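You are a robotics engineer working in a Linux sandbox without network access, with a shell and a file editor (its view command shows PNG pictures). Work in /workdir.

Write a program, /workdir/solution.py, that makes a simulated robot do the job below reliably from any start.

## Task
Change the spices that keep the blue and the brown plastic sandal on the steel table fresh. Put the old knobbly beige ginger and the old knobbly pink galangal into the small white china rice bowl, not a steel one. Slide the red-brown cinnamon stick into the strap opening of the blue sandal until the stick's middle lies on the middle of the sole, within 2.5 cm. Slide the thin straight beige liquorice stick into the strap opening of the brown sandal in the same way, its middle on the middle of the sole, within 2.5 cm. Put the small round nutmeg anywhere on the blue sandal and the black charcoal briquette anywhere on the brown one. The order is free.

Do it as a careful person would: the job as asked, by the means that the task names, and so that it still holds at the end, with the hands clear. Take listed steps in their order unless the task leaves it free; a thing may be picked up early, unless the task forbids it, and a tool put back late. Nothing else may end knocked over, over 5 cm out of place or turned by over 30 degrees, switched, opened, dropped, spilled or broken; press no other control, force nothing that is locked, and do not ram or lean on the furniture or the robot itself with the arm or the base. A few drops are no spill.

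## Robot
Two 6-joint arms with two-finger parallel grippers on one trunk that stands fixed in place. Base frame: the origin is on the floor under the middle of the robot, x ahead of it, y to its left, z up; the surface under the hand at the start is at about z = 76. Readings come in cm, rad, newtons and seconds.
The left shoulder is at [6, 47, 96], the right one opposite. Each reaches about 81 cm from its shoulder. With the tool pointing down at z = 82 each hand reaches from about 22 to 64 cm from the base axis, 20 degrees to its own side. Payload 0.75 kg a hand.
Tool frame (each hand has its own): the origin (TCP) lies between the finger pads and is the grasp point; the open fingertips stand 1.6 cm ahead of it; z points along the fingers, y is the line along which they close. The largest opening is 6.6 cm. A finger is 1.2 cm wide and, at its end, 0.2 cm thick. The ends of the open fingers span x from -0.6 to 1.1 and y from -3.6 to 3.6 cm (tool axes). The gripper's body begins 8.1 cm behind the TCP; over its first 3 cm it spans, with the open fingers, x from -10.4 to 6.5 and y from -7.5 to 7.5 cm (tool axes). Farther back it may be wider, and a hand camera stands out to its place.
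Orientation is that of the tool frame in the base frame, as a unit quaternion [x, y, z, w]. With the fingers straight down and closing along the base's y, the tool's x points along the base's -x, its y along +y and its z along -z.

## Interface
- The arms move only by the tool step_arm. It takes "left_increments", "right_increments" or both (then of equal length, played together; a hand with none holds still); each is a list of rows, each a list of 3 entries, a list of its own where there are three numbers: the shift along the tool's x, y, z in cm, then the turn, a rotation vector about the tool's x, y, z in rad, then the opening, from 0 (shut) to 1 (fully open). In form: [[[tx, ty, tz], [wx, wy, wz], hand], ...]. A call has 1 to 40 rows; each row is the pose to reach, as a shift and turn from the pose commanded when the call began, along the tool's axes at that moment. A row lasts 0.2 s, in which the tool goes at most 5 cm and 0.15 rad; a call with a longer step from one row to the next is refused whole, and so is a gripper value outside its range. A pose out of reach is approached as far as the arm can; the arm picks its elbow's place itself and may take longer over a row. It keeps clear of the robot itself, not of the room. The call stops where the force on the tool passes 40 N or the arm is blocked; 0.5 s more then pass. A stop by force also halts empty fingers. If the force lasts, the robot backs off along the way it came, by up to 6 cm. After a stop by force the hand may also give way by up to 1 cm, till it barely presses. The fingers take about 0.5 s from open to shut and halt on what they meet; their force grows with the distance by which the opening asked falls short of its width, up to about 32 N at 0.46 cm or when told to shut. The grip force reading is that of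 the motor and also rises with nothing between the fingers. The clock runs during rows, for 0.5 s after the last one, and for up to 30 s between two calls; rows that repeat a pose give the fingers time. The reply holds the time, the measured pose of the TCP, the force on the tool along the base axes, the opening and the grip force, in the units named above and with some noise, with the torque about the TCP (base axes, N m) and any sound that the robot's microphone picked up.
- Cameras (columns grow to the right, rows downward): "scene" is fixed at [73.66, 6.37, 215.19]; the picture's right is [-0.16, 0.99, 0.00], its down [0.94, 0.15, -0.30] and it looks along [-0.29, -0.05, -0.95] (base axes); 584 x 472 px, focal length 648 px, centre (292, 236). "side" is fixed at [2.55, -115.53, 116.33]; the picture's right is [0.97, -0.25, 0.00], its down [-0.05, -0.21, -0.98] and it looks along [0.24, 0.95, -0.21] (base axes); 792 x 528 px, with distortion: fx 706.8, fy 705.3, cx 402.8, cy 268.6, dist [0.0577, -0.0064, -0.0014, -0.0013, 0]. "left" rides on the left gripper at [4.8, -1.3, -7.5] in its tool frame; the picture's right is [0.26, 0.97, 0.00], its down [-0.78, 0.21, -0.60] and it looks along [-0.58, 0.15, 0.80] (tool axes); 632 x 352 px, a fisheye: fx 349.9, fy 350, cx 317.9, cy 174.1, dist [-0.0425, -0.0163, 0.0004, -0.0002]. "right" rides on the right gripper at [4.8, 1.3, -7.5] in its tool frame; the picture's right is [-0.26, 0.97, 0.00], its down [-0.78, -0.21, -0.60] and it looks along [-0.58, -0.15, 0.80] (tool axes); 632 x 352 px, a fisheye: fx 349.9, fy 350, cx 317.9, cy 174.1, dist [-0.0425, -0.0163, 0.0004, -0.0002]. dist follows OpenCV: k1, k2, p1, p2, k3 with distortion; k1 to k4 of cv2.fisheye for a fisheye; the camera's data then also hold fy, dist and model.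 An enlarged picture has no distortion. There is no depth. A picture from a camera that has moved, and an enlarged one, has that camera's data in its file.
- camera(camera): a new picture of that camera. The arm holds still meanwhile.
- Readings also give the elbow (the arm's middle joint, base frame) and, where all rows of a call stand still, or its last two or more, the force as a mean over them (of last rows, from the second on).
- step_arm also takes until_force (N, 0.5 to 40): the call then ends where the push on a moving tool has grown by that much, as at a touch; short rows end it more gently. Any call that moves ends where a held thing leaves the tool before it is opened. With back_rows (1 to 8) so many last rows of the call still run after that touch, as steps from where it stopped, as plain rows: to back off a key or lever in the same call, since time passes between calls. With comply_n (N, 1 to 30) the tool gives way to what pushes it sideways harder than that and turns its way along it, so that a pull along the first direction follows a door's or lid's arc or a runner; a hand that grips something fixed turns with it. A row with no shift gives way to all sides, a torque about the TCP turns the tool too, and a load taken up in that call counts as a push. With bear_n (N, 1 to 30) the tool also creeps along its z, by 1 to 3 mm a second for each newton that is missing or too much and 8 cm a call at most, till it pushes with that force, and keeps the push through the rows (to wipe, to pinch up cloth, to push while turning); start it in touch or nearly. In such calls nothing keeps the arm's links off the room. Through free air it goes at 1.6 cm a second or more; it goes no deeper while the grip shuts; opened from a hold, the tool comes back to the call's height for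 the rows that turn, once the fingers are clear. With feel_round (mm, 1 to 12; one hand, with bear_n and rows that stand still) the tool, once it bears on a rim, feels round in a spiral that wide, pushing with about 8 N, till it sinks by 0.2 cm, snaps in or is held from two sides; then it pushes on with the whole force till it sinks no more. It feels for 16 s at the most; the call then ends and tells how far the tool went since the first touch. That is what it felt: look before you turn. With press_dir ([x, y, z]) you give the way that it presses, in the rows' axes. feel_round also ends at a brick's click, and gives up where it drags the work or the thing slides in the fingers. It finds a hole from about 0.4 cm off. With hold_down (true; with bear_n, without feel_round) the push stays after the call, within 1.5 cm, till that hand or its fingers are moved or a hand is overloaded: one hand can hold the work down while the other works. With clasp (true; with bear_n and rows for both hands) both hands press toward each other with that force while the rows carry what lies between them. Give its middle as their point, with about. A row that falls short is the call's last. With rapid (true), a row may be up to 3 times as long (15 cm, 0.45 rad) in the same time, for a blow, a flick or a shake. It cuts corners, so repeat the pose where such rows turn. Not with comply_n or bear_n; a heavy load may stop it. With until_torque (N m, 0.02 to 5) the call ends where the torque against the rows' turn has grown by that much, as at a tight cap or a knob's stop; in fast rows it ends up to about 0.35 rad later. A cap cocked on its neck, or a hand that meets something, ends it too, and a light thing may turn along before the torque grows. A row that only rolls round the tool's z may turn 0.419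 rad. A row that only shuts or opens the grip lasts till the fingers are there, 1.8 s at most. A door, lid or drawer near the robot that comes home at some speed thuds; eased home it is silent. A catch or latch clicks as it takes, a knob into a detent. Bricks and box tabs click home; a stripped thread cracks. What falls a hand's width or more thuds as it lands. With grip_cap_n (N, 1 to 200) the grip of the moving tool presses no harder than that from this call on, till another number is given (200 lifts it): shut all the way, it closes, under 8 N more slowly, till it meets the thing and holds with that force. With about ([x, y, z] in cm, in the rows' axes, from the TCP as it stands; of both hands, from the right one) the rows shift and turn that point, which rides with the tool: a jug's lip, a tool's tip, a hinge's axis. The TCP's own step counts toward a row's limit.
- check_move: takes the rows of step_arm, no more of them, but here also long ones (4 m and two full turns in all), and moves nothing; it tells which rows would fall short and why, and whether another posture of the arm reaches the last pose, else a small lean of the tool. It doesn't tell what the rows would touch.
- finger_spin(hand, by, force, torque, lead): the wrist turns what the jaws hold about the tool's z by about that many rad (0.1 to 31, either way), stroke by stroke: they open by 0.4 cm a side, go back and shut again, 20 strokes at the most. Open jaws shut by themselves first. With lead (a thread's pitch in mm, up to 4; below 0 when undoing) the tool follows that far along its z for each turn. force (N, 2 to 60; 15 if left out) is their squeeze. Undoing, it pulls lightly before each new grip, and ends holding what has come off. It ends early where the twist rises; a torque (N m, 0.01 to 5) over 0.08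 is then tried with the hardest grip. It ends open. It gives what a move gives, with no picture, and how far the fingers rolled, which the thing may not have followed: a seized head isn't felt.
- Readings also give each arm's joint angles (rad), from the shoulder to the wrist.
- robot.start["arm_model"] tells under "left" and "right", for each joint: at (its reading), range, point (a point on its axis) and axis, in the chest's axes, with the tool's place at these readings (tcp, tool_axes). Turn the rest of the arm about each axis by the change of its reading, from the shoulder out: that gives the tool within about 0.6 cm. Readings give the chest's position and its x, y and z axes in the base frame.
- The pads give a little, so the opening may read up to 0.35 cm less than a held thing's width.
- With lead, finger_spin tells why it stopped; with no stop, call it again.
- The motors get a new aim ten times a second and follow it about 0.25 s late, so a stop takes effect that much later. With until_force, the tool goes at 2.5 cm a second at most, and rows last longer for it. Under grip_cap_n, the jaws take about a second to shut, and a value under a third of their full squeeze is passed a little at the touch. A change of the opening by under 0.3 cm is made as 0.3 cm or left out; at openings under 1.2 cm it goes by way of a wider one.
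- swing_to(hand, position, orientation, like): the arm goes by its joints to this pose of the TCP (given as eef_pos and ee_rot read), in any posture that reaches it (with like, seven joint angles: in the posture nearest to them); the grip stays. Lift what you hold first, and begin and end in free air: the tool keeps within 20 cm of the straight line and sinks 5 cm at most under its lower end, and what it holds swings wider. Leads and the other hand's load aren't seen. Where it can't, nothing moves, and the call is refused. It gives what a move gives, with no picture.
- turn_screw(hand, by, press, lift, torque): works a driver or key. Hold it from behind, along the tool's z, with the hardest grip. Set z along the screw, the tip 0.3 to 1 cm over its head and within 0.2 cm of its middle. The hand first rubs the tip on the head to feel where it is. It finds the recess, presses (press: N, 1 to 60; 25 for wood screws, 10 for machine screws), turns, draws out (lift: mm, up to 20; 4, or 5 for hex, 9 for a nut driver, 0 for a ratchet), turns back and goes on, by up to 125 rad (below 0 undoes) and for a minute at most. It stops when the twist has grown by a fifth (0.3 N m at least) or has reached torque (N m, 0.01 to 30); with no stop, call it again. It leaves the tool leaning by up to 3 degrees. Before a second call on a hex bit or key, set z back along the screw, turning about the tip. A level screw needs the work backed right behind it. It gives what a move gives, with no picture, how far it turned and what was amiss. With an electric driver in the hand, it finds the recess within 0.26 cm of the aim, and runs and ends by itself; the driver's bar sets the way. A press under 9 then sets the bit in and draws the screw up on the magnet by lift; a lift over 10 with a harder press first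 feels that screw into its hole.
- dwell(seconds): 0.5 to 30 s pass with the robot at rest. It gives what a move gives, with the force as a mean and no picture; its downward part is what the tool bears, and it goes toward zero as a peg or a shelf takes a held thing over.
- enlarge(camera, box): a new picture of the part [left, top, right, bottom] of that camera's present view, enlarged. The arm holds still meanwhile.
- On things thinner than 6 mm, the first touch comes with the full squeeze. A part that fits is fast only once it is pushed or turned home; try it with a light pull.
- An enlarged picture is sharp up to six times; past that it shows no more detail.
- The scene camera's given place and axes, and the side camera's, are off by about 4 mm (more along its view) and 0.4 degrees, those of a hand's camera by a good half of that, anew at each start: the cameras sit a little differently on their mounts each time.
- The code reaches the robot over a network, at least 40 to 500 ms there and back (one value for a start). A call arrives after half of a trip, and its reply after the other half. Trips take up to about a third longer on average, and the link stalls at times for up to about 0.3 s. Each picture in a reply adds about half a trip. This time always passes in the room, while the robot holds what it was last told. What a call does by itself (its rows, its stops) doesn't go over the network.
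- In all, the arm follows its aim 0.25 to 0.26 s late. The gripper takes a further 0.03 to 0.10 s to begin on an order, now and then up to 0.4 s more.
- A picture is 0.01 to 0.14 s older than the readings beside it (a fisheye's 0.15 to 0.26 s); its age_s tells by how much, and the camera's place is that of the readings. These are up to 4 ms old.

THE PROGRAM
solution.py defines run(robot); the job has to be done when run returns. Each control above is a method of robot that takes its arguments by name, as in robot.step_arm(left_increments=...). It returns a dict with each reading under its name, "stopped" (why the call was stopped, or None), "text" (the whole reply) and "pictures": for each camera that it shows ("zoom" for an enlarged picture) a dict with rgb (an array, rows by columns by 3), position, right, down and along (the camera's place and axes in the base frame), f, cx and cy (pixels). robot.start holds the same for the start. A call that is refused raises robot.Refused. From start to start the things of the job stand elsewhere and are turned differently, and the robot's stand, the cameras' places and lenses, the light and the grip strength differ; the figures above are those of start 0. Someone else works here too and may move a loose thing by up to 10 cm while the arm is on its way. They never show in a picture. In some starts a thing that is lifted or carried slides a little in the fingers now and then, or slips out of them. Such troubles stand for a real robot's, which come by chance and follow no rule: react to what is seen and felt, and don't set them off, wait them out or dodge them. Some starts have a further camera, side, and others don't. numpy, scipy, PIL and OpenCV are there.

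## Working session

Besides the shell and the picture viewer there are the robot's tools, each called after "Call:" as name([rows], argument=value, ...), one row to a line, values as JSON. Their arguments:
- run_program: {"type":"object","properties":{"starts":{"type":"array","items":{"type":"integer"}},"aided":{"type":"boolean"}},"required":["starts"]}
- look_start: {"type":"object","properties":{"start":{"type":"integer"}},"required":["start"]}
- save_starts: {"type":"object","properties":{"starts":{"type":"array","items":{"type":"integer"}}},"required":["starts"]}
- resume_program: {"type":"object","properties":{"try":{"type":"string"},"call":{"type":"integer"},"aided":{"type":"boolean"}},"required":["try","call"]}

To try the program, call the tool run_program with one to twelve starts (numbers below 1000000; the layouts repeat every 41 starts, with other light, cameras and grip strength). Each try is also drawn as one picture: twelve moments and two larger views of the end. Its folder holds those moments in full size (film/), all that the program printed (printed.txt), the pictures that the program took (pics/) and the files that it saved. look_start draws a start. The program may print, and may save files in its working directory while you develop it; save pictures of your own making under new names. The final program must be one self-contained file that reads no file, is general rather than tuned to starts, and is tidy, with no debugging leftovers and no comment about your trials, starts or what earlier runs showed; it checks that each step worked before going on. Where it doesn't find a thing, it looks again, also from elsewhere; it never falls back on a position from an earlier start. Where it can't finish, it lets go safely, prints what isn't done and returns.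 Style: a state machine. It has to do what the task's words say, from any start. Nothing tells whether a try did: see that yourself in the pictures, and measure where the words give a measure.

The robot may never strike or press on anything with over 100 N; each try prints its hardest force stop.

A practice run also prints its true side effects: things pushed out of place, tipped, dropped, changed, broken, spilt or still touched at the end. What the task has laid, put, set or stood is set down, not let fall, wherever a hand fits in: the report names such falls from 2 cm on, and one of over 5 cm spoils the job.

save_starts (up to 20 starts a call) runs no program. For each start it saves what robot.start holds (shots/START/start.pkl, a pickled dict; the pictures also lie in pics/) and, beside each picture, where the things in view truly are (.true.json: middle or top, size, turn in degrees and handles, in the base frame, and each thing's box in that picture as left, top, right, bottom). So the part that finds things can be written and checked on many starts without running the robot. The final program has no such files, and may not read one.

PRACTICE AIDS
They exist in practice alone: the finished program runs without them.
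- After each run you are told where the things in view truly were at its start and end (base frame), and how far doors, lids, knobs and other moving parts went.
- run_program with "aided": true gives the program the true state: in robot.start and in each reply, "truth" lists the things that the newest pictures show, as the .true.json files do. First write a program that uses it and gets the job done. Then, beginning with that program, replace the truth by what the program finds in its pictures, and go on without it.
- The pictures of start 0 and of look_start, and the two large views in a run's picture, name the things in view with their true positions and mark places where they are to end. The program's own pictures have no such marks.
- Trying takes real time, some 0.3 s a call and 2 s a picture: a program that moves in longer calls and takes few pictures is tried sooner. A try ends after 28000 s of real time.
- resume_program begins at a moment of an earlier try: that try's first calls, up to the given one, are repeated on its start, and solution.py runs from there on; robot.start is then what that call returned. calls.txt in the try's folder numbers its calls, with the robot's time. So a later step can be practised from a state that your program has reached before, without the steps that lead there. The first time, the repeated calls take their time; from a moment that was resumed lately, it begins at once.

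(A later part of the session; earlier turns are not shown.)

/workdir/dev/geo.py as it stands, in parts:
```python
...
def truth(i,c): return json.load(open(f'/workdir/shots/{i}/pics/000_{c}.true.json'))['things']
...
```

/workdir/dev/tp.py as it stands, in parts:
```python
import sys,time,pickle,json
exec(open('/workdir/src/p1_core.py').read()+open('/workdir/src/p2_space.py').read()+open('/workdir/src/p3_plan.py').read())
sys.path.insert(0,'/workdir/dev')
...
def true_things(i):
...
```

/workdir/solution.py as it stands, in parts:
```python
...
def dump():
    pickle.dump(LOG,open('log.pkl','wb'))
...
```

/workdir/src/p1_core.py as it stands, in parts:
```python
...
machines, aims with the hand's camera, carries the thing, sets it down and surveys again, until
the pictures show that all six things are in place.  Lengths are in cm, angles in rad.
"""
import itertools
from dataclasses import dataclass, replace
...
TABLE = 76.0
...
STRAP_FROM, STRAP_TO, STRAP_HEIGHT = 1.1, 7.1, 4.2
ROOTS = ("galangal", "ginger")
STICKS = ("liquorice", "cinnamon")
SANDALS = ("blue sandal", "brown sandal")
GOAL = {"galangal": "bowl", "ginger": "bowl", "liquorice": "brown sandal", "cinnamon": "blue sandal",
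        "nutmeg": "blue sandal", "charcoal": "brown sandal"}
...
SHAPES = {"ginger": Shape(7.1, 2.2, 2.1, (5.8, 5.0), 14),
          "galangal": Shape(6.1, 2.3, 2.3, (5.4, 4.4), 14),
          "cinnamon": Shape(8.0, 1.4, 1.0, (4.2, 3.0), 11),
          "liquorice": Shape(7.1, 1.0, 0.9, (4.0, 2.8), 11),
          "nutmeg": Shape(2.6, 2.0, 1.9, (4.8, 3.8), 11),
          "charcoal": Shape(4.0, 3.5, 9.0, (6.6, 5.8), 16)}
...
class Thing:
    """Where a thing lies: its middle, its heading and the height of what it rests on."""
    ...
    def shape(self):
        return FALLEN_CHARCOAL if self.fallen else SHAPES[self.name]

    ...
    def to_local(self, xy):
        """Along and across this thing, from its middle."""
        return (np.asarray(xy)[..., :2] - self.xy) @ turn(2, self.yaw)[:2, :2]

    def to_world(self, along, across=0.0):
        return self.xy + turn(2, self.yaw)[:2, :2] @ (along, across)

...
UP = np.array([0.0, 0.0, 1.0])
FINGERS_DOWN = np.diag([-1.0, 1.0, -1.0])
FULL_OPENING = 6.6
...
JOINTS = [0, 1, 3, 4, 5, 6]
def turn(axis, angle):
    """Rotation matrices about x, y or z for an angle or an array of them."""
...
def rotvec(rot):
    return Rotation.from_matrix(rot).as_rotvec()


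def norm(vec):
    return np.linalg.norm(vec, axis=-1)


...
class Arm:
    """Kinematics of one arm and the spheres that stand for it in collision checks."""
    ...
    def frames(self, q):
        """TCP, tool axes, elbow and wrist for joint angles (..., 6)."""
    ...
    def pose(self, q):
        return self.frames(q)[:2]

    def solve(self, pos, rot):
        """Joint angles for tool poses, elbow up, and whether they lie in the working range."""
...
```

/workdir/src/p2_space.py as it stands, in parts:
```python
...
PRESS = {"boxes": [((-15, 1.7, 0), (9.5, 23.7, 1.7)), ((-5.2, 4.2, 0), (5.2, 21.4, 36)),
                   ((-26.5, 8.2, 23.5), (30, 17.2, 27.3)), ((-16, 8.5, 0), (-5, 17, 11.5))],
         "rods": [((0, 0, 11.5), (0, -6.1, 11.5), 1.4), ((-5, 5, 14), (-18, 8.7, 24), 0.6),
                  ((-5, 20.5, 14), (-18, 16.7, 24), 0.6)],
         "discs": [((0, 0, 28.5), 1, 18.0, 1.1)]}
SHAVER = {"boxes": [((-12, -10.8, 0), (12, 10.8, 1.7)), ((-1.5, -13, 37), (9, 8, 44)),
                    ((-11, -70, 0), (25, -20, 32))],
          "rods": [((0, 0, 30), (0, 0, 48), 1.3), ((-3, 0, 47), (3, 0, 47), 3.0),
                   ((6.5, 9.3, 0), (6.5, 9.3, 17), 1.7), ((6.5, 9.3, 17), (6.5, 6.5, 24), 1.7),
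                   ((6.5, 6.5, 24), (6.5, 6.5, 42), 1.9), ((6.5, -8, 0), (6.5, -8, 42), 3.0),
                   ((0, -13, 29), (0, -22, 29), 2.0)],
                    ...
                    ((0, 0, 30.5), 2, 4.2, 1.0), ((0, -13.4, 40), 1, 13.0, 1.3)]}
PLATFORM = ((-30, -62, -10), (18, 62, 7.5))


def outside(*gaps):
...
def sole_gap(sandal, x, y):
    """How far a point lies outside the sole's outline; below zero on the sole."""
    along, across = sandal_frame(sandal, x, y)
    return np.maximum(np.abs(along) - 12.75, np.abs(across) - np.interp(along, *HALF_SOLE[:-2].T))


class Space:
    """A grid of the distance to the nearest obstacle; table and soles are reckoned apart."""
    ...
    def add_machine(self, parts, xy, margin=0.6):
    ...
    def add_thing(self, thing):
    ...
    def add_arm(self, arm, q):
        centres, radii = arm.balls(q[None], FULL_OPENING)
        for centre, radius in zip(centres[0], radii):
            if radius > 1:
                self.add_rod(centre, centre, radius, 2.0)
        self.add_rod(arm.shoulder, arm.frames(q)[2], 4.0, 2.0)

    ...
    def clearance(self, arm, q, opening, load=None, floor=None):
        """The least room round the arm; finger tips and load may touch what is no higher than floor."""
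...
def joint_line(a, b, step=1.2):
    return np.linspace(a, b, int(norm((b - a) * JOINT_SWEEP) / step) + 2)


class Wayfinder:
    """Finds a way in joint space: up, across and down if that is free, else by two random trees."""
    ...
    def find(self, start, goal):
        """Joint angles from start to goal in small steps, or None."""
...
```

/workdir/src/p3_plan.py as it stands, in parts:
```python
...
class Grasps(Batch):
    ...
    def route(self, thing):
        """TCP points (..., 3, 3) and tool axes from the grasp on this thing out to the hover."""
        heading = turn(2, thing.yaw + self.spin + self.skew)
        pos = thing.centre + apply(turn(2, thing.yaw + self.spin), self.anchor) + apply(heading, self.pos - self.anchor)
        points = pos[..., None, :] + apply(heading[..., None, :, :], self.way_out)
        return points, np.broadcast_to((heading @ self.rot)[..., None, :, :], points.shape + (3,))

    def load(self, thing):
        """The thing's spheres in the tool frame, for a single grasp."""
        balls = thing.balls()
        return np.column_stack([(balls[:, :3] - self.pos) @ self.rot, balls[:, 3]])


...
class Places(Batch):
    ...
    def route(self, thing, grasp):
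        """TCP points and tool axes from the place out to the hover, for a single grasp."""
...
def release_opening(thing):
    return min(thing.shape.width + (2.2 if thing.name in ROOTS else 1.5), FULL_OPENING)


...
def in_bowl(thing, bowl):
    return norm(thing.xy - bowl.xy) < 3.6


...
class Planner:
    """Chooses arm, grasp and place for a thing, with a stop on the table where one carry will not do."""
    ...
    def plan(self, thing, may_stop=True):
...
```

View /workdir/start0/pics/000_scene.png

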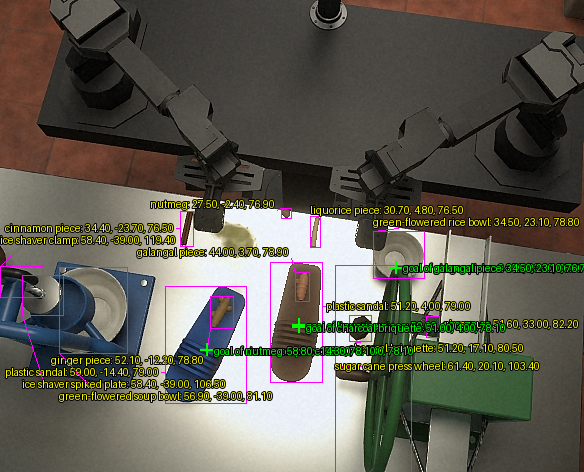

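View /workdir/start0/pics/000_side.png

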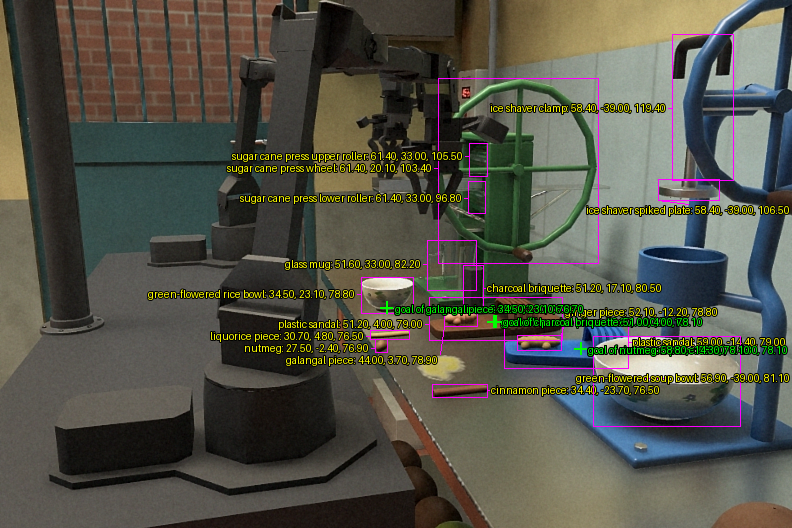

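```bash
cd /workdir && df -h . | tail -1; ls runs/004_start0 runs/004_start0/pics | head -40; cat runs/004_start0/pics/$(ls runs/004_start0/pics | grep json | sed -n 5p); echo; head -5 runs/004_start0/calls.txt | cut -c1-300
cat > /tmp/f.py <<'E'
import sys,pickle
exec(open('/workdir/src/p1_core.py').read())
np.set_printoptions(precision=2,suppress=True,linewidth=200)
for st in (0,11,22):
    L=pickle.load(open(f'/workdir/runs/004_start{st}/log.pkl','rb'))
    arms={h:Arm(h,L[0]) for h in('left','right')}
    for h in arms:
        a=arms[h]; rows=[]; prev=None
        for r in L:
            if 'cmd' in r and r['cmd'][0]==h:
                q=np.array(r[h+'_joint angles'])[JOINTS]
                qc,_=a.solve(r['cmd'][1],r['cmd'][2])
                if prev is not None and r['tag']=='held' and not r['stopped']:
                    p,R,e,w=a.frames(q); rad=(w-a.shoulder)*(1,1,0); rad/=norm(rad)
                    rows.append(np.r_[np.degrees(qc-q),np.degrees(q-prev),(e-a.shoulder)@rad,(w-e)@rad,(p-w)@rad])
                prev=q
        D=np.array(rows)
        for j in (0,1,2,3,4,5):
            m=np.abs(D[:,6+j])>0.5; s=np.sign(D[m,6+j]); 
            g={1:(D[m,12]+0.75*D[m,13]+0.2*D[m,14])/40,2:(D[m,13]+0.25*D[m,14])/30,4:D[m,14]/20}.get(j,0*s)
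            A=np.c_[np.ones(len(s)),s,g,s*g]; c=np.linalg.lstsq(A,D[m,j],rcond=None)[0]
            print(st,h,j,m.sum(),c,'res',(D[m,j]-A@c).std().round(2),'g',g.min().round(2),g.max().round(2))
E
python3 /tmp/f.py
```

```text
/dev/vda        252G  1.7G   80G   2% /
runs/004_start0:
calls.txt
film
film.png
log.pkl
pics
printed.txt
solution.py

runs/004_start0/pics:
000_left.json
000_left.png
000_right.json
000_right.png
000_scene.json
000_scene.png
000_side.json
000_side.png
005_right.json
005_right.png
007_right.json
007_right.png
010_right.json
010_right.png
012_right.json
012_right.png
014_right.json
014_right.png
092_left.json
092_left.png
094_left.json
094_left.png
096_left.json
096_left.png
098_left.json
098_left.png
101_left.json
101_left.png
{"position": [29.25, -22.65, 98.09], "right": [0.2539, 0.9672, 0.003], "down": [0.7771, -0.2058, 0.5948], "along": [0.576, -0.1486, -0.8038], "f": 349.9, "cx": 317.9, "cy": 174.1, "fy": 350.0, "dist": [-0.0425, -0.0163, 0.0004, -0.0002], "model": "fisheye", "age_s": 0.188}
1 2.4 s step_arm
2 5.0 s step_arm
3 7.6 s step_arm
4 7.7 s camera
5 9.3 s step_arm
0 left 0 26 [0.01 0.1  0.   0.  ] res 0.12 g 0.0 0.0
0 left 1 36 [ 2.59  0.46 -2.7   0.61] res 0.2 g 0.91 1.28
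0 left 2 54 [ 0.91 -1.12 -0.47  1.41] res 0.4 g 0.94 1.08
0 left 3 38 [-0.32  0.26  0.    0.  ] res 0.77 g 0.0 0.0
0 left 4 53 [-0.54  0.25  0.24 -0.07] res 0.27 g -0.03 0.71
0 left 5 41 [0.28 0.37 0.   0.  ] res 0.71 g 0.0 0.0
0 right 0 25 [-0.02  0.13  0.    0.  ] res 0.11 g 0.0 0.0
0 right 1 46 [ 0.22  1.06 -0.7  -0.14] res 0.23 g 0.66 1.21
0 right 2 54 [-1.85  1.2   1.82 -0.76] res 0.28 g 0.87 1.07
0 right 3 39 [-0.04  0.13  0.    0.  ] res 0.36 g 0.0 0.0
0 right 4 53 [ 0.05  0.19 -0.49  0.02] res 0.24 g -0.03 0.71
0 right 5 43 [0.2  0.14 0.   0.  ] res 0.39 g -0.0 -0.0
11 left 0 26 [0.08 0.05 0.   0.  ] res 0.11 g -0.0 -0.0
11 left 1 40 [ 0.62  0.75 -0.95  0.41] res 0.16 g 0.71 1.27
11 left 2 54 [-1.22  1.39  0.99 -0.86] res 0.27 g 0.86 1.07
11 left 3 35 [-0.45 -0.15  0.    0.  ] res 0.59 g -0.0 -0.0
11 left 4 54 [ 0.1   0.28 -0.68 -0.36] res 0.25 g -0.03 0.72
11 left 5 40 [ 0.28 -0.01  0.    0.  ] res 0.55 g 0.0 0.0
11 right 0 26 [-0.   0.1  0.   0. ] res 0.08 g -0.0 -0.0
11 right 1 45 [ 0.6   0.46 -1.3   0.66] res 0.16 g 0.79 1.32
11 right 2 54 [-2.07  0.15  2.04  0.2 ] res 0.23 g 0.9 1.11
11 right 3 41 [0.49 0.12 0.   0.  ] res 0.38 g -0.0 -0.0
11 right 4 54 [-0.01  0.22 -0.6  -0.2 ] res 0.19 g -0.03 0.71
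11 right 5 42 [-0.29  0.16  0.    0.  ] res 0.34 g -0.0 -0.0
22 left 0 26 [0.03 0.06 0.   0.  ] res 0.15 g -0.0 -0.0
22 left 1 40 [ 0.91  0.31 -1.1   0.81] res 0.14 g 0.71 1.27
22 left 2 54 [ 1.8  -0.6  -2.    1.12] res 0.26 g 0.87 1.07
22 left 3 35 [-0.2   0.07  0.    0.  ] res 0.25 g -0.0 -0.0
22 left 4 54 [-0.03  0.21 -0.12  0.21] res 0.19 g -0.03 0.72
22 left 5 40 [0.06 0.21 0.   0.  ] res 0.29 g 0.0 0.0
22 right 0 26 [0.05 0.1  0.   0.  ] res 0.12 g -0.0 -0.0
22 right 1 44 [ 1.31  0.92 -1.84  0.25] res 0.2 g 0.86 1.32
22 right 2 53 [-3.32 -0.19  3.15  0.62] res 0.44 g 0.92 1.11
22 right 3 41 [ 0.77 -0.    0.    0.  ] res 0.45 g -0.0 -0.0
22 right 4 54 [ 0.02  0.24 -0.36 -0.28] res 0.3 g -0.04 0.71
22 right 5 42 [-0.23  0.08  0.    0.  ] res 0.46 g -0.0 -0.0
```

```bash
cd /workdir && cat > /tmp/f.py <<'E'
import sys,pickle
sys.path.insert(0,'/workdir/dev')
from tp import *
import geo
L=pickle.load(open('/workdir/runs/003_start0/log.pkl','rb'))
S=L[0]['pictures']['scene']
for r in L:
    z=r.get('pictures',{}).get('zoom')
    if z is not None and np.allclose(z['position'],S['position'],atol=0.1):
        k=z['f']/S['f']; H,W=z['rgb'].shape[:2]
        same=np.allclose(z['along'],S['along'],atol=1e-3)
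        l,t=S['cx']-z['cx']/k,S['cy']-z['cy']/k
        a=S['rgb'][int(t):int(t+H/k),int(l):int(l+W/k)]
        print(r['tag'],z['rgb'].shape,round(k,2),same,round(l,1),round(t,1),a.reshape(-1,3).mean(0),z['rgb'].reshape(-1,3).mean(0))
P={}
for i in range(31):
    T,hub=true_things(i)
    for n,t in T.items():
        pts=[t.to_world(a) for a in ((-12.7,12.7) if n in SANDALS else (0,))]
        P.setdefault(n,[]).extend([p-hub for p in pts])
for n,p in P.items(): p=np.array(p); print(n,p.min(0),p.max(0))
E
python3 /tmp/f.py
```

```text
zoomscene (472, 584, 3) 3.28 True 114.9 277.0 [161.04 164.87 167.88] [167.29 173.38 180.1 ]
zoomscene (472, 584, 3) 3.32 True 209.1 254.0 [180.19 180.61 179.8 ] [182.56 183.61 184.39]
zoomscene (472, 584, 3) 1.73 True 246.2 199.0 [127.25 128.36 117.04] [137.19 138.64 126.7 ]
ginger [-22.7 -42.4] [  8.3 -30.3]
bowl [-31.1 -12.8] [-19.2  12.7]
galangal [-20.7 -21.4] [ 8.7 -4.9]
cinnamon [-31.  -59.3] [-18.8 -32.8]
liquorice [-32.  -34.7] [-18.4 -13.9]
nutmeg [-33.9 -50. ] [-18.5 -21.7]
charcoal [-27.7 -18.8] [-2.4  3. ]
blue sandal [-28.9  -45.88] [ 15.71 -26.72]
brown sandal [-32.4  -26.21] [15.62  0.41]
```

```bash
cd /workdir && ls src dev && python3 - <<'E'
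import pickle
L=pickle.load(open('/workdir/runs/004_start0/log.pkl','rb'))
print([k for k in L[0]]); print(L[0]['chest position'],L[0]['chest axes'])
for r in L:
    if r.get('stopped'): print(r['tag'],repr(r['stopped']),'|',r['text'][:400].replace('\n',' / '))
r=[r for r in L if r['tag']=='grip'][0]; print(r['text'][:1200])
E
```

```text
dev:
a2.py
e1.py
e2.py
explib.py
geo.py
hard.py
m.py
mont.py
ov.py
ov2.py
tp.py

src:
p1_core.py
p2_space.py
p3_plan.py
['stopped', 'text', 'clock', 'left_eef_pos', 'left_ee_rot', 'left_ft_force', 'left_moment', 'left_gripper_width', 'left_gripper_force', 'left_joint angles', 'left_elbow', 'right_eef_pos', 'right_ee_rot', 'right_ft_force', 'right_moment', 'right_gripper_width', 'right_gripper_force', 'right_joint angles', 'right_elbow', 'chest position', 'chest axes', 'truth', 'pictures', 'arm_model', 'tag']
[-0.0, 0.01, 96.0] [[1.0, 0.0004, 0.0], [-0.0004, 1.0, 0.0], [0.0, 0.0, 1.0]]
go "stopped in row 14 (right hand): the force on the tool changed by as much as was asked; the commanded pose now lies on the row's line, as far along as the tool got" | clock: 12.8 / left_eef_pos: [20.18, 27.8, 103.81] / left_ee_rot: [0.001, 1.0, 0.002, 0.0] / left_ft_force: [0.8, 0.9, 0.5] / left_moment: [0.02, 0.15, -0.04] / left_gripper_width: 6.6 / left_gripper_force: 0.0 / left_joint angles: [0.937, -0.393, 0.0, 2.039, -0.002, 1.499, 0.935] / left_elbow: [2.38, 51.82, 126.0] / right_eef_pos: [34.77, -23.31, 77.62] / right_ee_rot: [0.001, 1.0, 0.007, 0.007] / right_ft_force: [-0.1
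go "stopped in row 14 (right hand): the force on the tool changed by as much as was asked; the commanded pose now lies on the row's line, as far along as the tool got" | clock: 118.3 / left_eef_pos: [20.14, 27.76, 103.79] / left_ee_rot: [0.002, 1.0, 0.002, 0.001] / left_ft_force: [-0.3, 0.2, 0.1] / left_moment: [-0.01, -0.02, 0.03] / left_gripper_width: 6.6 / left_gripper_force: 0.0 / left_joint angles: [0.939, -0.393, 0.0, 2.039, -0.003, 1.499, 0.935] / left_elbow: [2.51, 51.79, 125.99] / right_eef_pos: [34.7, -23.33, 77.64] / right_ee_rot: [0.0, 1.0, 0.006, 0.005] / right_ft_force: [
go "stopped in row 4 (left hand): the force on the tool changed by as much as was asked; the commanded pose now lies on the row's line, as far along as the tool got" | clock: 131.1 / left_eef_pos: [30.9, 4.69, 79.71] / left_ee_rot: [0.002, 1.0, 0.004, 0.001] / left_ft_force: [-1.0, 1.3, -2.2] / left_moment: [-0.37, -0.13, 0.01] / left_gripper_width: 4.6 / left_gripper_force: 0.1 / left_joint angles: [1.042, 0.688, 0.0, 1.435, -0.005, 1.026, 1.04] / left_elbow: [17.91, 26.59, 115.41] / right_eef_pos: [20.12, -27.89, 104.36] / right_ee_rot: [-0.001, 1.0, 0.007, 0.01] / right_ft_force: 
go "stopped in row 14 (left hand): the force on the tool changed by as much as was asked; the commanded pose now lies on the row's line, as far along as the tool got" | clock: 247.9 / left_eef_pos: [30.92, 4.33, 77.92] / left_ee_rot: [0.0, 1.0, -0.011, 0.006] / left_ft_force: [-0.7, 0.2, 0.2] / left_moment: [-0.36, -0.14, 0.05] / left_gripper_width: 0.0 / left_gripper_force: 23.8 / left_joint angles: [1.042, 0.714, 0.0, 1.456, 0.002, 0.948, 1.04] / left_elbow: [18.21, 26.19, 114.8] / right_eef_pos: [20.15, -27.86, 104.33] / right_ee_rot: [-0.001, 1.0, 0.007, 0.011] / right_ft_force: [
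clock: 14.9
left_eef_pos: [20.14, 27.77, 103.8]
left_ee_rot: [0.001, 1.0, 0.002, 0.0]
left_ft_force: [1.8, 1.3, 0.8]
left_mean force: [0.84, 0.57, 0.6]
left_moment: [0.01, 0.11, -0.01]
left_gripper_width: 6.6
left_gripper_force: 0.0
left_joint angles: [0.937, -0.393, 0.0, 2.039, -0.002, 1.499, 0.935]
left_elbow: [2.38, 51.82, 126.0]
right_eef_pos: [34.79, -23.36, 77.63]
right_ee_rot: [0.001, 1.0, 0.006, 0.007]
right_ft_force: [-0.3, -1.3, 0.5]
right_mean force: [-0.32, -1.35, 1.12]
right_moment: [-0.06, 0.16, 0.01]
right_gripper_width: 1.3
right_gripper_force: 32.4
right_joint angles: [0.688, 0.429, 0.0, 2.026, 0.002, 0.668, 0.686]
right_elbow: [19.8, -35.62, 120.81]
right joints allow a turn about the tool's z of: [2.269, -3.665]
chest position: [-0.0, 0.01, 96.0]
chest axes: [[1.0, 0.0, 0.0], [0.0, 1.0, 0.0], [0.0, 0.0, 1.0]]
```

```bash
cd /workdir && cat > src/p4_hand.py <<'E'


# ------------------------------------------------------------------------------------------------
# Moving a hand
# ------------------------------------------------------------------------------------------------

class Interrupted(Exception):
    """A move did not end as planned: something was in the way, or the load left the fingers."""


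class Hand:
    """Moves one arm along joint paths.

    The joints are soft and have friction, so each is commanded beyond its aim by a lead, which is
    learnt from the readings for either direction.  `arm` and `offset` correct the readings by what
    the hand's camera has shown; commands go by the uncorrected arm."""

    LEAD = np.radians([[-0.12, -1.7, -0.4, -0.2, -0.35, -0.2], [0.12, 0.5, 0.5, 0.2, 0.1, 0.2]])

    def __init__(self, robot, name):
        self.robot, self.name = robot, name
        self.nominal = Arm(name, robot.start)
        self.correct(np.zeros(6), np.zeros(3))
        self.read(robot.start)
        self.command, self.lead = self.reading, self.LEAD.copy()
        self.opening = FULL_OPENING
        self.trail = [self.reading]

    def corrected_arm(self, offset, shift):
        arm = copy.copy(self.nominal)
        arm.shoulder, arm.low, arm.high = arm.shoulder + shift, arm.low + offset, arm.high + offset
        return arm

    def correct(self, offset, shift):
        self.offset, self.arm = offset, self.corrected_arm(offset, shift)

    def read(self, reply):
        self.reading = np.array(reply[f"{self.name}_joint angles"])[JOINTS]
        self.width = reply[f"{self.name}_gripper_width"]

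    @property
    def q(self):
        return self.reading + self.offset

    def send(self, commands, **options):
        """Plays one row for each set of commanded joint angles."""
        origin, axes = self.nominal.pose(self.command)
        pos, rot = self.nominal.pose(commands)
        rows = [[shift.tolist(), twist.tolist(), float(self.opening / FULL_OPENING)]
                for shift, twist in zip((pos - origin) @ axes, rotvec(axes.T @ rot))]
        try:
            reply = self.robot.step_arm(**{f"{self.name}_increments": rows}, **options)
        except self.robot.Refused as refusal:
            raise Interrupted(f"move refused: {refusal}") from refusal
        self.read(reply)
        self.command = self.reading if reply["stopped"] else commands[-1]
        if reply["stopped"]:
            raise Interrupted(reply["stopped"])

    def follow(self, path, pace=1.0, touching=False):
        """Goes through the joint angles of `path`; pace, one value or one for each, is in cm a row."""
        corners = np.vstack([self.reading, np.atleast_2d(path) - self.offset])
        lines = [joint_line(a, b, 0.25)[1:] for a, b in zip(corners, corners[1:])]
        aims = np.vstack([self.reading] + lines)
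        pace = np.repeat(np.broadcast_to(pace, len(lines)), [len(line) for line in lines])
        leads = [self.command - self.reading]
        for change in np.diff(aims, axis=0):
            leads.append(np.clip(leads[-1] + 12 * change, *self.lead))
        commands = aims + leads
        rows = np.maximum(self.lengths(aims) / pace, self.lengths(commands) / 4.2) + 1e-6
        clock = np.append(0, np.cumsum(rows))
        ticks = np.append(np.linspace(0, clock[-1], int(clock[-1]) + 2)[1:], clock[-1])
        timed = np.column_stack([np.interp(ticks, clock, column) for column in commands.T])
        for part in np.array_split(timed, (len(timed) + 39) // 40):
            self.send(part)
        self.trail.extend(corners[1:])
        if not touching:
            self.learn(leads[-1])

    def lengths(self, q):
        """The length of each step of a joint path: the tool's shift, or its turn at 32 cm a rad."""
        pos, rot = self.nominal.pose(q)
        turned = norm(rotvec(np.swapaxes(rot[:-1], 1, 2) @ rot[1:]))
        return np.max([norm(np.diff(pos, axis=0)), 32 * turned, 25 * np.abs(np.diff(q, axis=0)).max(1)], 0)

    def learn(self, used):
        active = np.isclose(self.lead, used, atol=1e-6)
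        surprise = (self.command - self.reading - used) * active.any(0)
        self.lead = np.clip(self.lead + surprise * np.where(active, 1.0, 0.5), self.LEAD - 0.05, self.LEAD + 0.05)
        self.lead.sort(axis=0)

    def miss(self, q):
        """How far the finger tips are from where these joint angles would put them."""
        (pos, rot), (aim_pos, aim_rot) = self.arm.pose(self.q), self.arm.pose(q)
        return norm(pos - aim_pos) + 4 * norm(rotvec(rot.T @ aim_rot))

    def settle(self, q, tolerance=0.2):
        for _ in range(3):
            if self.miss(q) > tolerance:
                self.follow(q)
        if self.miss(q) > tolerance + 1.0:
            raise Interrupted("the hand does not get to its aim")

    def line(self, points, rots):
        """Joint angles for straight moves of the tool through these poses."""
        path = [self.arm.solve(points[0], rots[0])[0][None]]
        for a, b, first, last in zip(points, points[1:], rots, rots[1:]):
            shares = np.linspace(0, 1, int(norm(b - a) / 0.7) + 2)[1:, None]
            turns = Rotation.from_rotvec(shares * rotvec(first.T @ last)).as_matrix()
            path.append(self.arm.solve(a + shares * (b - a), first @ turns)[0])
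        return np.vstack(path)

    def open(self, opening):
        self.opening = min(opening, FULL_OPENING)
        self.send(np.tile(self.command, (2, 1)))

    def shut(self, force):
        self.opening = 0.0
        self.send(np.tile(self.command, (4, 1)), grip_cap_n=force)
E
sed -i 's/^import itertools$/import copy\nimport enum\nimport itertools/' src/p1_core.py
cat > src/p7_job.py <<'E'


# ------------------------------------------------------------------------------------------------
# The state machine
# ------------------------------------------------------------------------------------------------

class State(enum.Enum):
    START = enum.auto()
    SURVEY = enum.auto()
    CALIBRATE = enum.auto()
    CHOOSE = enum.auto()
    APPROACH = enum.auto()
    AIM = enum.auto()
    GRASP = enum.auto()
    CARRY = enum.auto()
    CHECK_GOAL = enum.auto()
    PLACE = enum.auto()
    RECOVER = enum.auto()
    WITHDRAW = enum.auto()
    FINISHED = enum.auto()


def in_place(thing, things):
    """Whether a thing lies where the task wants it, with some margin for the cameras' errors."""
    goal = things.get(GOAL[thing.name])
    if goal is None:
        return False
    if thing.name in ROOTS:
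        return in_bowl(thing, goal)
    if thing.name in STICKS:
        along, across = goal.to_local(thing.xy)
        nose = along + thing.shape.length / 2 * abs(thing.axis @ goal.axis)
        return np.hypot(along, across) < 2.1 and nose > STRAP_FROM + 0.4
    return sole_gap(goal, thing.x, thing.y) < -0.8


class Job:
    """Each state is a method of the same name that does its step, checks it and names the next state."""

    TRIES = 6
    BEFORE = {"liquorice": ("galangal",), "cinnamon": ("ginger",), "nutmeg": ("ginger", "cinnamon"),
              "charcoal": ("galangal", "liquorice")}

    def __init__(self, robot):
        self.hands = {name: Hand(robot, name) for name in ("left", "right")}
        self.eyes = Eyes(robot, self.hands)
        self.things, self.tries = {}, dict.fromkeys(GOAL, 0)
        self.machines = self.plan = self.name = self.hand = None
        self.calibrated = False

    def run(self):
        state = State.START
        while state is not State.FINISHED:
            try:
                state = getattr(self, state.name.lower())()
            except Interrupted as reason:
                print(f"{state.name.lower()} interrupted: {reason}")
                state = State.RECOVER
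        undone = self.undone()
        print("not done: " + ", ".join(undone) if undone else "all six things are in place")

    # What the states share

    @property
    def thing(self):
        return self.things[self.name]

    def undone(self):
        return [n for n in GOAL if n not in self.things or not in_place(self.things[n], self.things)]

    def map_machines(self):
        self.machines = Space()
        self.machines.add_machine(PRESS, self.eyes.wheel)
        self.machines.add_machine(SHAVER, self.eyes.wheel + SHAVER_FROM_WHEEL)
        self.machines.add_machine({"boxes": [PLATFORM]}, (0, 0))

    def space(self, hand, without=None, parked=True):
        """The free space of one hand; the other one is parked or stays where it is."""
        space = Space(self.machines.grid)
        other, = (h for h in self.hands.values() if h is not hand)
        space.add_arm(other.arm, self.park_angles(other) if parked else other.q)
        bowl = self.things.get("bowl")
        for name, thing in self.things.items():
            if name != without and not (name in ROOTS and bowl and in_bowl(thing, bowl)):
                space.add_thing(thing)
        return space

    def planner(self, name, hands):
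        return Planner([h.arm for h in hands], {h.name: self.space(h, name) for h in hands}, self.things,
                       self.eyes.wheel[0] - TABLE_EDGE_FROM_WHEEL)

    @staticmethod
    def park_angles(hand):
        side = -hand.arm.sign
        return hand.arm.solve(np.array([24, 43 * side, 103.0]), turn(2, side * np.radians(60)) @ FINGERS_DOWN)[0]

    def travel(self, hand, goal, space, load=None):
        """Moves through free space, the slower the less room there is.  Tells whether there was a way."""
        opening = hand.width if load is not None else hand.opening
        path = Wayfinder(space, hand.arm, opening, load).find(hand.q, goal)
        if path is not None:
            room = ndimage.minimum_filter1d(space.clearance(hand.arm, path, opening, load), 9)
            hand.follow(path, np.clip(0.7 + 0.7 * room, 0.8, 3.5 if load is None else 2.6))
        return path is not None

    def park(self, hand, parked=True):
        goal = self.park_angles(hand)
        if hand.miss(goal) > 3 and not self.travel(hand, goal, self.space(hand, None, parked)):
            hand.follow(np.array(hand.trail[::-1]) + hand.offset, 1.2)
        hand.trail = [hand.reading]

    def holds(self):
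        return 0.45 * self.thing.shape.width < self.hand.width < self.plan.grasp.opening - 0.15

    # The states

    def start(self):
        """Finds the machines and takes both hands out of the scene camera's view."""
        self.eyes.find_machines()
        self.map_machines()
        for hand in self.hands.values():
            self.hand = hand
            self.park(hand, parked=False)
        return State.SURVEY

    def survey(self):
        """Finds all things with the scene camera."""
        self.things = self.eyes.survey(self.things)
        return State.CHOOSE if self.calibrated else State.CALIBRATE

    def calibrate(self):
        """Shows the things to each hand's camera, to learn where that hand truly is."""
        self.calibrated = True
        middle = self.eyes.wheel[1] - 27
        for hand in self.hands.values():
            self.hand, side, space = hand, -hand.arm.sign, self.space(hand)
            for pos, yaw in (((27, middle + 4 * side, 99), -5 * side), ((33, middle + 12 * side, 97), -50 * side)):
                q, ok = hand.arm.solve(np.array(pos, float), turn(2, np.radians(yaw)) @ FINGERS_DOWN)
                if ok and space.clearance(hand.arm, q, FULL_OPENING)[0] > 2 and self.travel(hand, q, space):
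                    self.eyes.calibrate(hand, self.things)
            self.park(hand)
        return State.CHOOSE

    def choose(self):
        """Plans the next carry."""
        undone = self.undone()
        waiting = [n for n in undone if self.tries[n] < self.TRIES]
        for name in waiting:
            if any(n in waiting for n in self.BEFORE.get(name, ())):
                continue
            self.tries[name] += 1
            self.plan = self.planner(name, self.hands.values()).plan(self.things[name])
            if self.plan:
                self.name, self.hand = name, self.hands[self.plan.arm.name]
                return State.APPROACH
            self.tries[name] = self.TRIES
            return State.CHOOSE
        return State.FINISHED

    def approach(self):
        """Takes the open hand to where it hovers before the grasp."""
        hand = self.hand
        hover = hand.line(*self.plan.grasp.route(self.thing))[-1]
        hand.opening = self.plan.grasp.opening
        if not self.travel(hand, hover, self.space(hand, self.name)):
            return State.WITHDRAW
        hand.settle(hover, 0.4)
        return State.AIM

    def aim(self):
        """Finds the thing with the hand's camera."""
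        seen = self.eyes.look(self.hand, self.thing, self.things)
        if seen is None or norm(seen.xy - self.thing.xy) > 1.5:
            return State.WITHDRAW
        self.things[self.name] = seen
        return State.GRASP

    def grasp(self):
        """Goes down round the thing, shuts the fingers and lifts it."""
        hand, thing = self.hand, self.thing
        points, rots = self.plan.grasp.route(thing)
        self.descend(points, rots, 0.5 if self.name in STICKS else 0.0)
        hand.shut(thing.shape.squeeze)
        if not self.holds():
            hand.open(self.plan.grasp.opening)
            hand.follow(hand.line(points, rots))
            return State.WITHDRAW
        hand.follow(hand.line(points, rots), 0.8)
        return State.CARRY if self.holds() else State.RECOVER

    def descend(self, points, rots, press):
        """Follows a route from its hover to its first pose and presses on by so many cm."""
        hand = self.hand
        near = points[0] + 0.6 * (points[1] - points[0]) / norm(points[1] - points[0])
        path = hand.line(np.vstack([near, points[1:]]), rots)[::-1]
        hand.follow(path, 0.9)
        hand.settle(path[-1])
        hand.follow(hand.line([near, points[0], points[0] - press * UP], rots[[0, 0, 0]]), 0.3, touching=True)

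    def carry(self):
        """Takes the thing to where the hand hovers before setting it down."""
        hand = self.hand
        hover = hand.line(*self.plan.place.route(self.thing, self.plan.grasp))[-1]
        if not self.travel(hand, hover, self.space(hand, self.name), self.plan.grasp.load(self.thing)):
            return State.RECOVER
        hand.settle(hover, 0.4)
        return State.CHECK_GOAL if self.holds() else State.RECOVER

    def check_goal(self):
        """Looks whether the bowl or sandal is still where it was."""
        if not self.plan.is_stop:
            self.eyes.look(self.hand, self.things[GOAL[self.name]], self.things)
        return State.PLACE

    def place(self):
        """Sets the thing down, or slides it in, lets go and leaves."""
        hand, thing, place = self.hand, self.thing, self.plan.place
        points, rots = place.route(thing, self.plan.grasp)
        into_bowl = self.name in ROOTS and not self.plan.is_stop
        self.descend(points, rots, 0.0 if into_bowl else 0.35)
        hand.open(max(release_opening(thing), hand.width + 1.2))
        self.things[self.name] = replace(thing, x=place.pos[0], y=place.pos[1], floor=place.floor,
                                         yaw=np.arctan2(place.rot[1, 0], place.rot[0, 0]))
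        hand.follow(hand.line(points, rots), 0.8)
        self.eyes.look(hand, self.thing, self.things)
        return State.WITHDRAW

    def recover(self):
        """Lets go after a step that failed."""
        self.hand.open(max(self.hand.width + 1.5, 3.0))
        return State.WITHDRAW

    def withdraw(self):
        self.park(self.hand)
        return State.SURVEY


def run(robot):
    Job(robot).run()
E
cat > dev/truth_eyes.py <<'E'


# ---- development only: eyes that use the practice truth and keep pictures ----
NAMES = {'ginger piece': 'ginger', 'galangal piece': 'galangal', 'cinnamon piece': 'cinnamon', 'liquorice piece': 'liquorice',
         'nutmeg': 'nutmeg', 'charcoal briquette': 'charcoal', 'green-flowered rice bowl': 'bowl'}


class Eyes:
    def __init__(self, robot, hands):
        self.robot, self.hands, self.T, self.raw = robot, hands, {}, {}
        self.take(robot.start)

    def take(self, reply):
        sand = []
        for t in reply['truth']:
            x, y, _ = t['centre']
            if t['name'] in NAMES:
                n = NAMES[t['name']]
                self.T[n] = Thing(n, x, y, np.radians(t['yaw']), t['foot_top_z'][0], n == 'charcoal' and t['tilt'] > 45)
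                self.raw[n] = t
            if t['name'] == 'plastic sandal':
                sand.append(t)
            if t['name'] == 'sugar cane press wheel':
                self.wheel = np.array([t['pivot'][0], t['pivot'][1] - 1.2])
        for t in sand:
            key = [(n, self.T[n if all(s in self.T for s in SANDALS) else r].xy) for n, r in (('blue sandal', 'ginger'), ('brown sandal', 'galangal')) if r in self.T]
            n = min(key, key=lambda k: norm(k[1] - t['centre'][:2]))[0]
            if len(key) == 1 and norm(key[0][1] - t['centre'][:2]) > 8:
                n = [s for s in SANDALS if s != n][0]
            self.T[n] = Thing(n, *t['centre'][:2], np.radians(t['yaw']))

    def find_machines(self):
        pass

    def survey(self, things):
        pic = self.robot.start['pictures']['scene']
        self.take(self.robot.camera(camera='scene'))
        for box in survey_boxes(pic, self.wheel):
            self.take(self.robot.enlarge(camera='scene', box=box))
        return dict(self.T)

    def calibrate(self, hand, things):
        self.take(self.robot.camera(camera=hand.name))

    def look(self, hand, thing, things):
        self.take(self.robot.camera(camera=hand.name))
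        return self.T[thing.name]


def survey_boxes(pic, wheel):
    P = np.array([(wheel[0] + a, wheel[1] + b, TABLE) for a in (-37, 18) for b in (-64, 19)]) - pic['position']
    uv = np.column_stack([P @ pic['right'], P @ pic['down']]) / (P @ pic['along'])[:, None] * pic['f'] + (pic['cx'], pic['cy'])
    size = np.array(pic['rgb'].shape[1::-1])
    low, high = np.clip(uv.min(0), 0, size), np.clip(uv.max(0), 0, size)
    half = np.max((high - low) / size) * size / 2 + 4
    low = np.clip((low + high) / 2 - half + 4, 0, np.maximum(size - 2 * half + 8, 0))
    return [[int(v) for v in (*a, *np.minimum(a + half, size))] for a in (low + (half - 8) * (i, j) for i in (0, 1) for j in (0, 1))]
E
cat > dev/shim.py <<'E'


# ---- development only: a record of all calls ----
import pickle as _pickle, time as _time, traceback as _traceback


class _Recorder:
    def __init__(self, robot):
        self.robot, self.start, self.Refused, self.log, self.count, self.job = robot, robot.start, robot.Refused, [], 0, None
        self.keep('start', {}, robot.start)

    def keep(self, call, args, reply):
        d = {k: v for k, v in reply.items() if k not in ('pictures', 'text')}
        d['pictures'] = {c: {k: v for k, v in p.items() if k != 'rgb'} for c, p in reply.get('pictures', {}).items()}
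        d.update(call=call, args=args, index=self.count, state=getattr(self, 'state', None))
        if self.job:
            j = self.job
            d.update(name=j.name, things={n: vars(t) for n, t in j.things.items()},
                     offsets={n: np.r_[h.offset, h.arm.shoulder - h.nominal.shoulder] for n, h in j.hands.items()})
        self.log.append(d)
        self.count += 1
        return reply

    def __getattr__(self, name):
        if name not in ('step_arm', 'camera', 'enlarge', 'dwell', 'check_move'):
            raise AttributeError(name)
        return lambda **a: self.keep(name, a, getattr(self.robot, name)(**a))


def run(robot):
    rec = _Recorder(robot)
    out = open('states.txt', 'w')
    for s in State:
        f = getattr(Job, s.name.lower(), None)
        if f and not hasattr(f, 'plain'):
            def wrapped(self, f=f, s=s):
                rec.state, t0 = s.name, _time.process_time()
                nxt = None
                try:
                    nxt = f(self)
                    return nxt
                finally:
                    h = self.hand
                    clock = [d['clock'] for d in rec.log if 'clock' in d][-1]
                    line = '%d t%.0f cpu%.1f %s->%s %s' % (rec.count - 1, clock, _time.process_time() - t0, s.name, nxt and nxt.name, self.name)
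                    if h:
                        line += ' %s %s w%.2f' % (h.name[0], h.arm.pose(h.q)[0].round(1), h.width)
                    if s.name == 'CHOOSE' and self.plan and nxt and nxt.name == 'APPROACH':
                        line += ' cost %.1f stop %s' % (self.plan.cost, self.plan.is_stop)
                    print(line, file=out, flush=True)
            wrapped.plain = f
            setattr(Job, s.name.lower(), wrapped)
    try:
        rec.job = Job(rec)
        rec.job.run()
    except Exception:
        _traceback.print_exc(file=out)
        print(_traceback.format_exc()[-1200:])
    finally:
        out.close()
        _pickle.dump(rec.log, open('log.pkl', 'wb'))
E
cat > dev/build.sh <<'E'
#!/bin/bash
# build.sh truth|dev|final
cd /workdir
case $1 in
 truth) cat src/p[1-4]*.py dev/truth_eyes.py src/p7*.py dev/shim.py > solution.py;;
 dev) cat src/p[1-7]*.py dev/shim.py > solution.py;;
 final) cat src/p[1-7]*.py > solution.py;;
esac
python3 -c "import ast;ast.parse(open('solution.py').read())" && wc -l solution.py
E
chmod +x dev/build.sh
python3 - <<'E'
p='/workdir/src/p2_space.py'; s=open(p).read()
s=s.replace('''PLATFORM = ((-30, -62, -10), (18, 62, 7.5))
''','''PLATFORM = ((-30, -62, -10), (18, 62, 7.5))
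SHAVER_FROM_WHEEL, TABLE_EDGE_FROM_WHEEL = np.array([-3.0, -59.3]), 35.5
''')
open(p,'w').write(s)
E
dev/build.sh truth
cat > dev/fake.py <<'E'
"""A kinematic stand-in for the robot (no pictures), to catch plain coding errors."""
import sys,os,pickle,json
sys.path.insert(0,'/workdir/dev'); sys.path.insert(0,'/workdir')
import numpy as np, geo, solution as S
from scipy.spatial.transform import Rotation as R
class Fake:
    class Refused(Exception): pass
    def __init__(s,i):
        s.start=geo.load(i); L={}
        for c in('scene','side','left','right'):
            for t in geo.truth(i,c): L[(t['name'],tuple(t['centre']))]=t
        s.truth=s.start['truth']=list(L.values()); s.r={k:v for k,v in s.start.items() if k!='pictures'}
        s.arm={h:S.Arm(h,s.start) for h in('left','right')}; s.q={h:geo.qof(s.start,h) for h in s.arm}
        s.cmd={h:s.arm[h].pose(s.q[h]) for h in s.arm}; s.held={h:None for h in s.arm}; s.t=0
    def camera(s,camera): return {'truth':s.truth,'pictures':{}}
    def enlarge(s,camera,box): return {'truth':s.truth,'pictures':{}}
    def step_arm(s,grip_cap_n=None,**k):
        (key,rows),=k.items(); h=key.split('_')[0]; p0,R0=s.cmd[h]; pp,Rp=p0,R0; assert 1<=len(rows)<=40
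        for d,w,g in rows:
            p,Q=p0+R0@d,R0@R.from_rotvec(w).as_matrix()
            if np.linalg.norm(p-pp)>5 or R.from_matrix(Rp.T@Q).magnitude()>0.15: raise s.Refused('long')
            pp,Rp=p,Q; qc=s.arm[h].solve(p,Q)[0]; lo,hi=np.radians([[-.1,-1.9,-.5,-.2,-.3,-.2],[.1,.3,.6,.2,.1,.2]])
            s.q[h]=qc-np.clip(qc-s.q[h],lo,hi); s.t+=.2
        s.cmd[h]=(p,Q); p,Q=s.arm[h].pose(s.q[h]); s.t+=.6
        if g==0 and not s.held[h]:
            t=min((t for t in s.truth if t['name'] in S.NAMES),key=lambda t:np.linalg.norm(t['centre']-p)); s.held[h]=(t,Q.T@(t['centre']-p),Q.T@S.turn(2,np.radians(t['yaw'])))
        if s.held[h]:
            t,o,M=s.held[h]; t['centre']=list(p+Q@o); t['yaw']=np.degrees(np.arctan2((Q@M)[1,0],(Q@M)[0,0])); t['foot_top_z']=[t['centre'][2]-t['size'][2]/2,0]
        if g>0: s.held[h]=None
        s.r[h+'_gripper_width']=S.SHAPES[S.NAMES[s.held[h][0]['name']]].width if s.held[h] else g*6.6
        s.r[h+'_joint angles']=np.insert(s.q[h],2,0); s.r['clock']=s.t
        return dict(s.r)
os.makedirs('/tmp/fk',exist_ok=True); os.chdir('/tmp/fk'); S.run(Fake(int(sys.argv[1])))
E
python3 dev/fake.py 0; cat /tmp/fk/states.txt | tail -22
```

```text
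1258 solution.py
all six things are in place
113 t229 cpu0.0 PLACE->WITHDRAW cinnamon r [ 52.1 -12.3  84.5] w2.90
114 t234 cpu0.1 WITHDRAW->SURVEY cinnamon r [ 24. -43. 103.] w2.90
119 t234 cpu0.0 SURVEY->CHOOSE cinnamon r [ 24. -43. 103.] w2.90
119 t234 cpu0.1 CHOOSE->APPROACH nutmeg r [ 24. -43. 103.] w2.90 cost 0.0 stop False
120 t239 cpu0.0 APPROACH->AIM nutmeg r [27.7 -2.2 83.7] w4.80
121 t239 cpu0.0 AIM->GRASP nutmeg r [27.7 -2.2 83.7] w4.80
125 t246 cpu0.0 GRASP->CARRY nutmeg r [27.7 -2.2 83.7] w2.00
126 t252 cpu0.0 CARRY->CHECK_GOAL nutmeg r [ 50.8 -11.7  85.5] w2.00
127 t252 cpu0.0 CHECK_GOAL->PLACE nutmeg r [ 50.8 -11.7  85.5] w2.00
132 t259 cpu0.0 PLACE->WITHDRAW nutmeg r [ 50.8 -11.7  85.5] w3.50
133 t267 cpu0.0 WITHDRAW->SURVEY nutmeg r [ 24. -43. 103.] w3.50
138 t267 cpu0.0 SURVEY->CHOOSE nutmeg r [ 24. -43. 103.] w3.50
138 t267 cpu0.0 CHOOSE->APPROACH charcoal l [ 24.  43. 103.] w2.50 cost 1.4 stop False
140 t276 cpu0.1 APPROACH->AIM charcoal l [49.2 13.8 87.6] w6.60
141 t276 cpu0.0 AIM->GRASP charcoal l [49.2 13.8 87.6] w6.60
145 t283 cpu0.0 GRASP->CARRY charcoal l [49.2 13.8 87.5] w3.50
146 t288 cpu0.0 CARRY->CHECK_GOAL charcoal l [39.   4.  89.3] w3.50
147 t288 cpu0.0 CHECK_GOAL->PLACE charcoal l [39.   4.  89.3] w3.50
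152 t295 cpu0.0 PLACE->WITHDRAW charcoal l [39.   3.9 89.4] w5.00
154 t306 cpu0.1 WITHDRAW->SURVEY charcoal l [ 24.  43. 103.] w5.00
159 t306 cpu0.0 SURVEY->CHOOSE charcoal l [ 24.  43. 103.] w5.00
159 t306 cpu0.0 CHOOSE->FINISHED charcoal l [ 24.  43. 103.] w5.00
```

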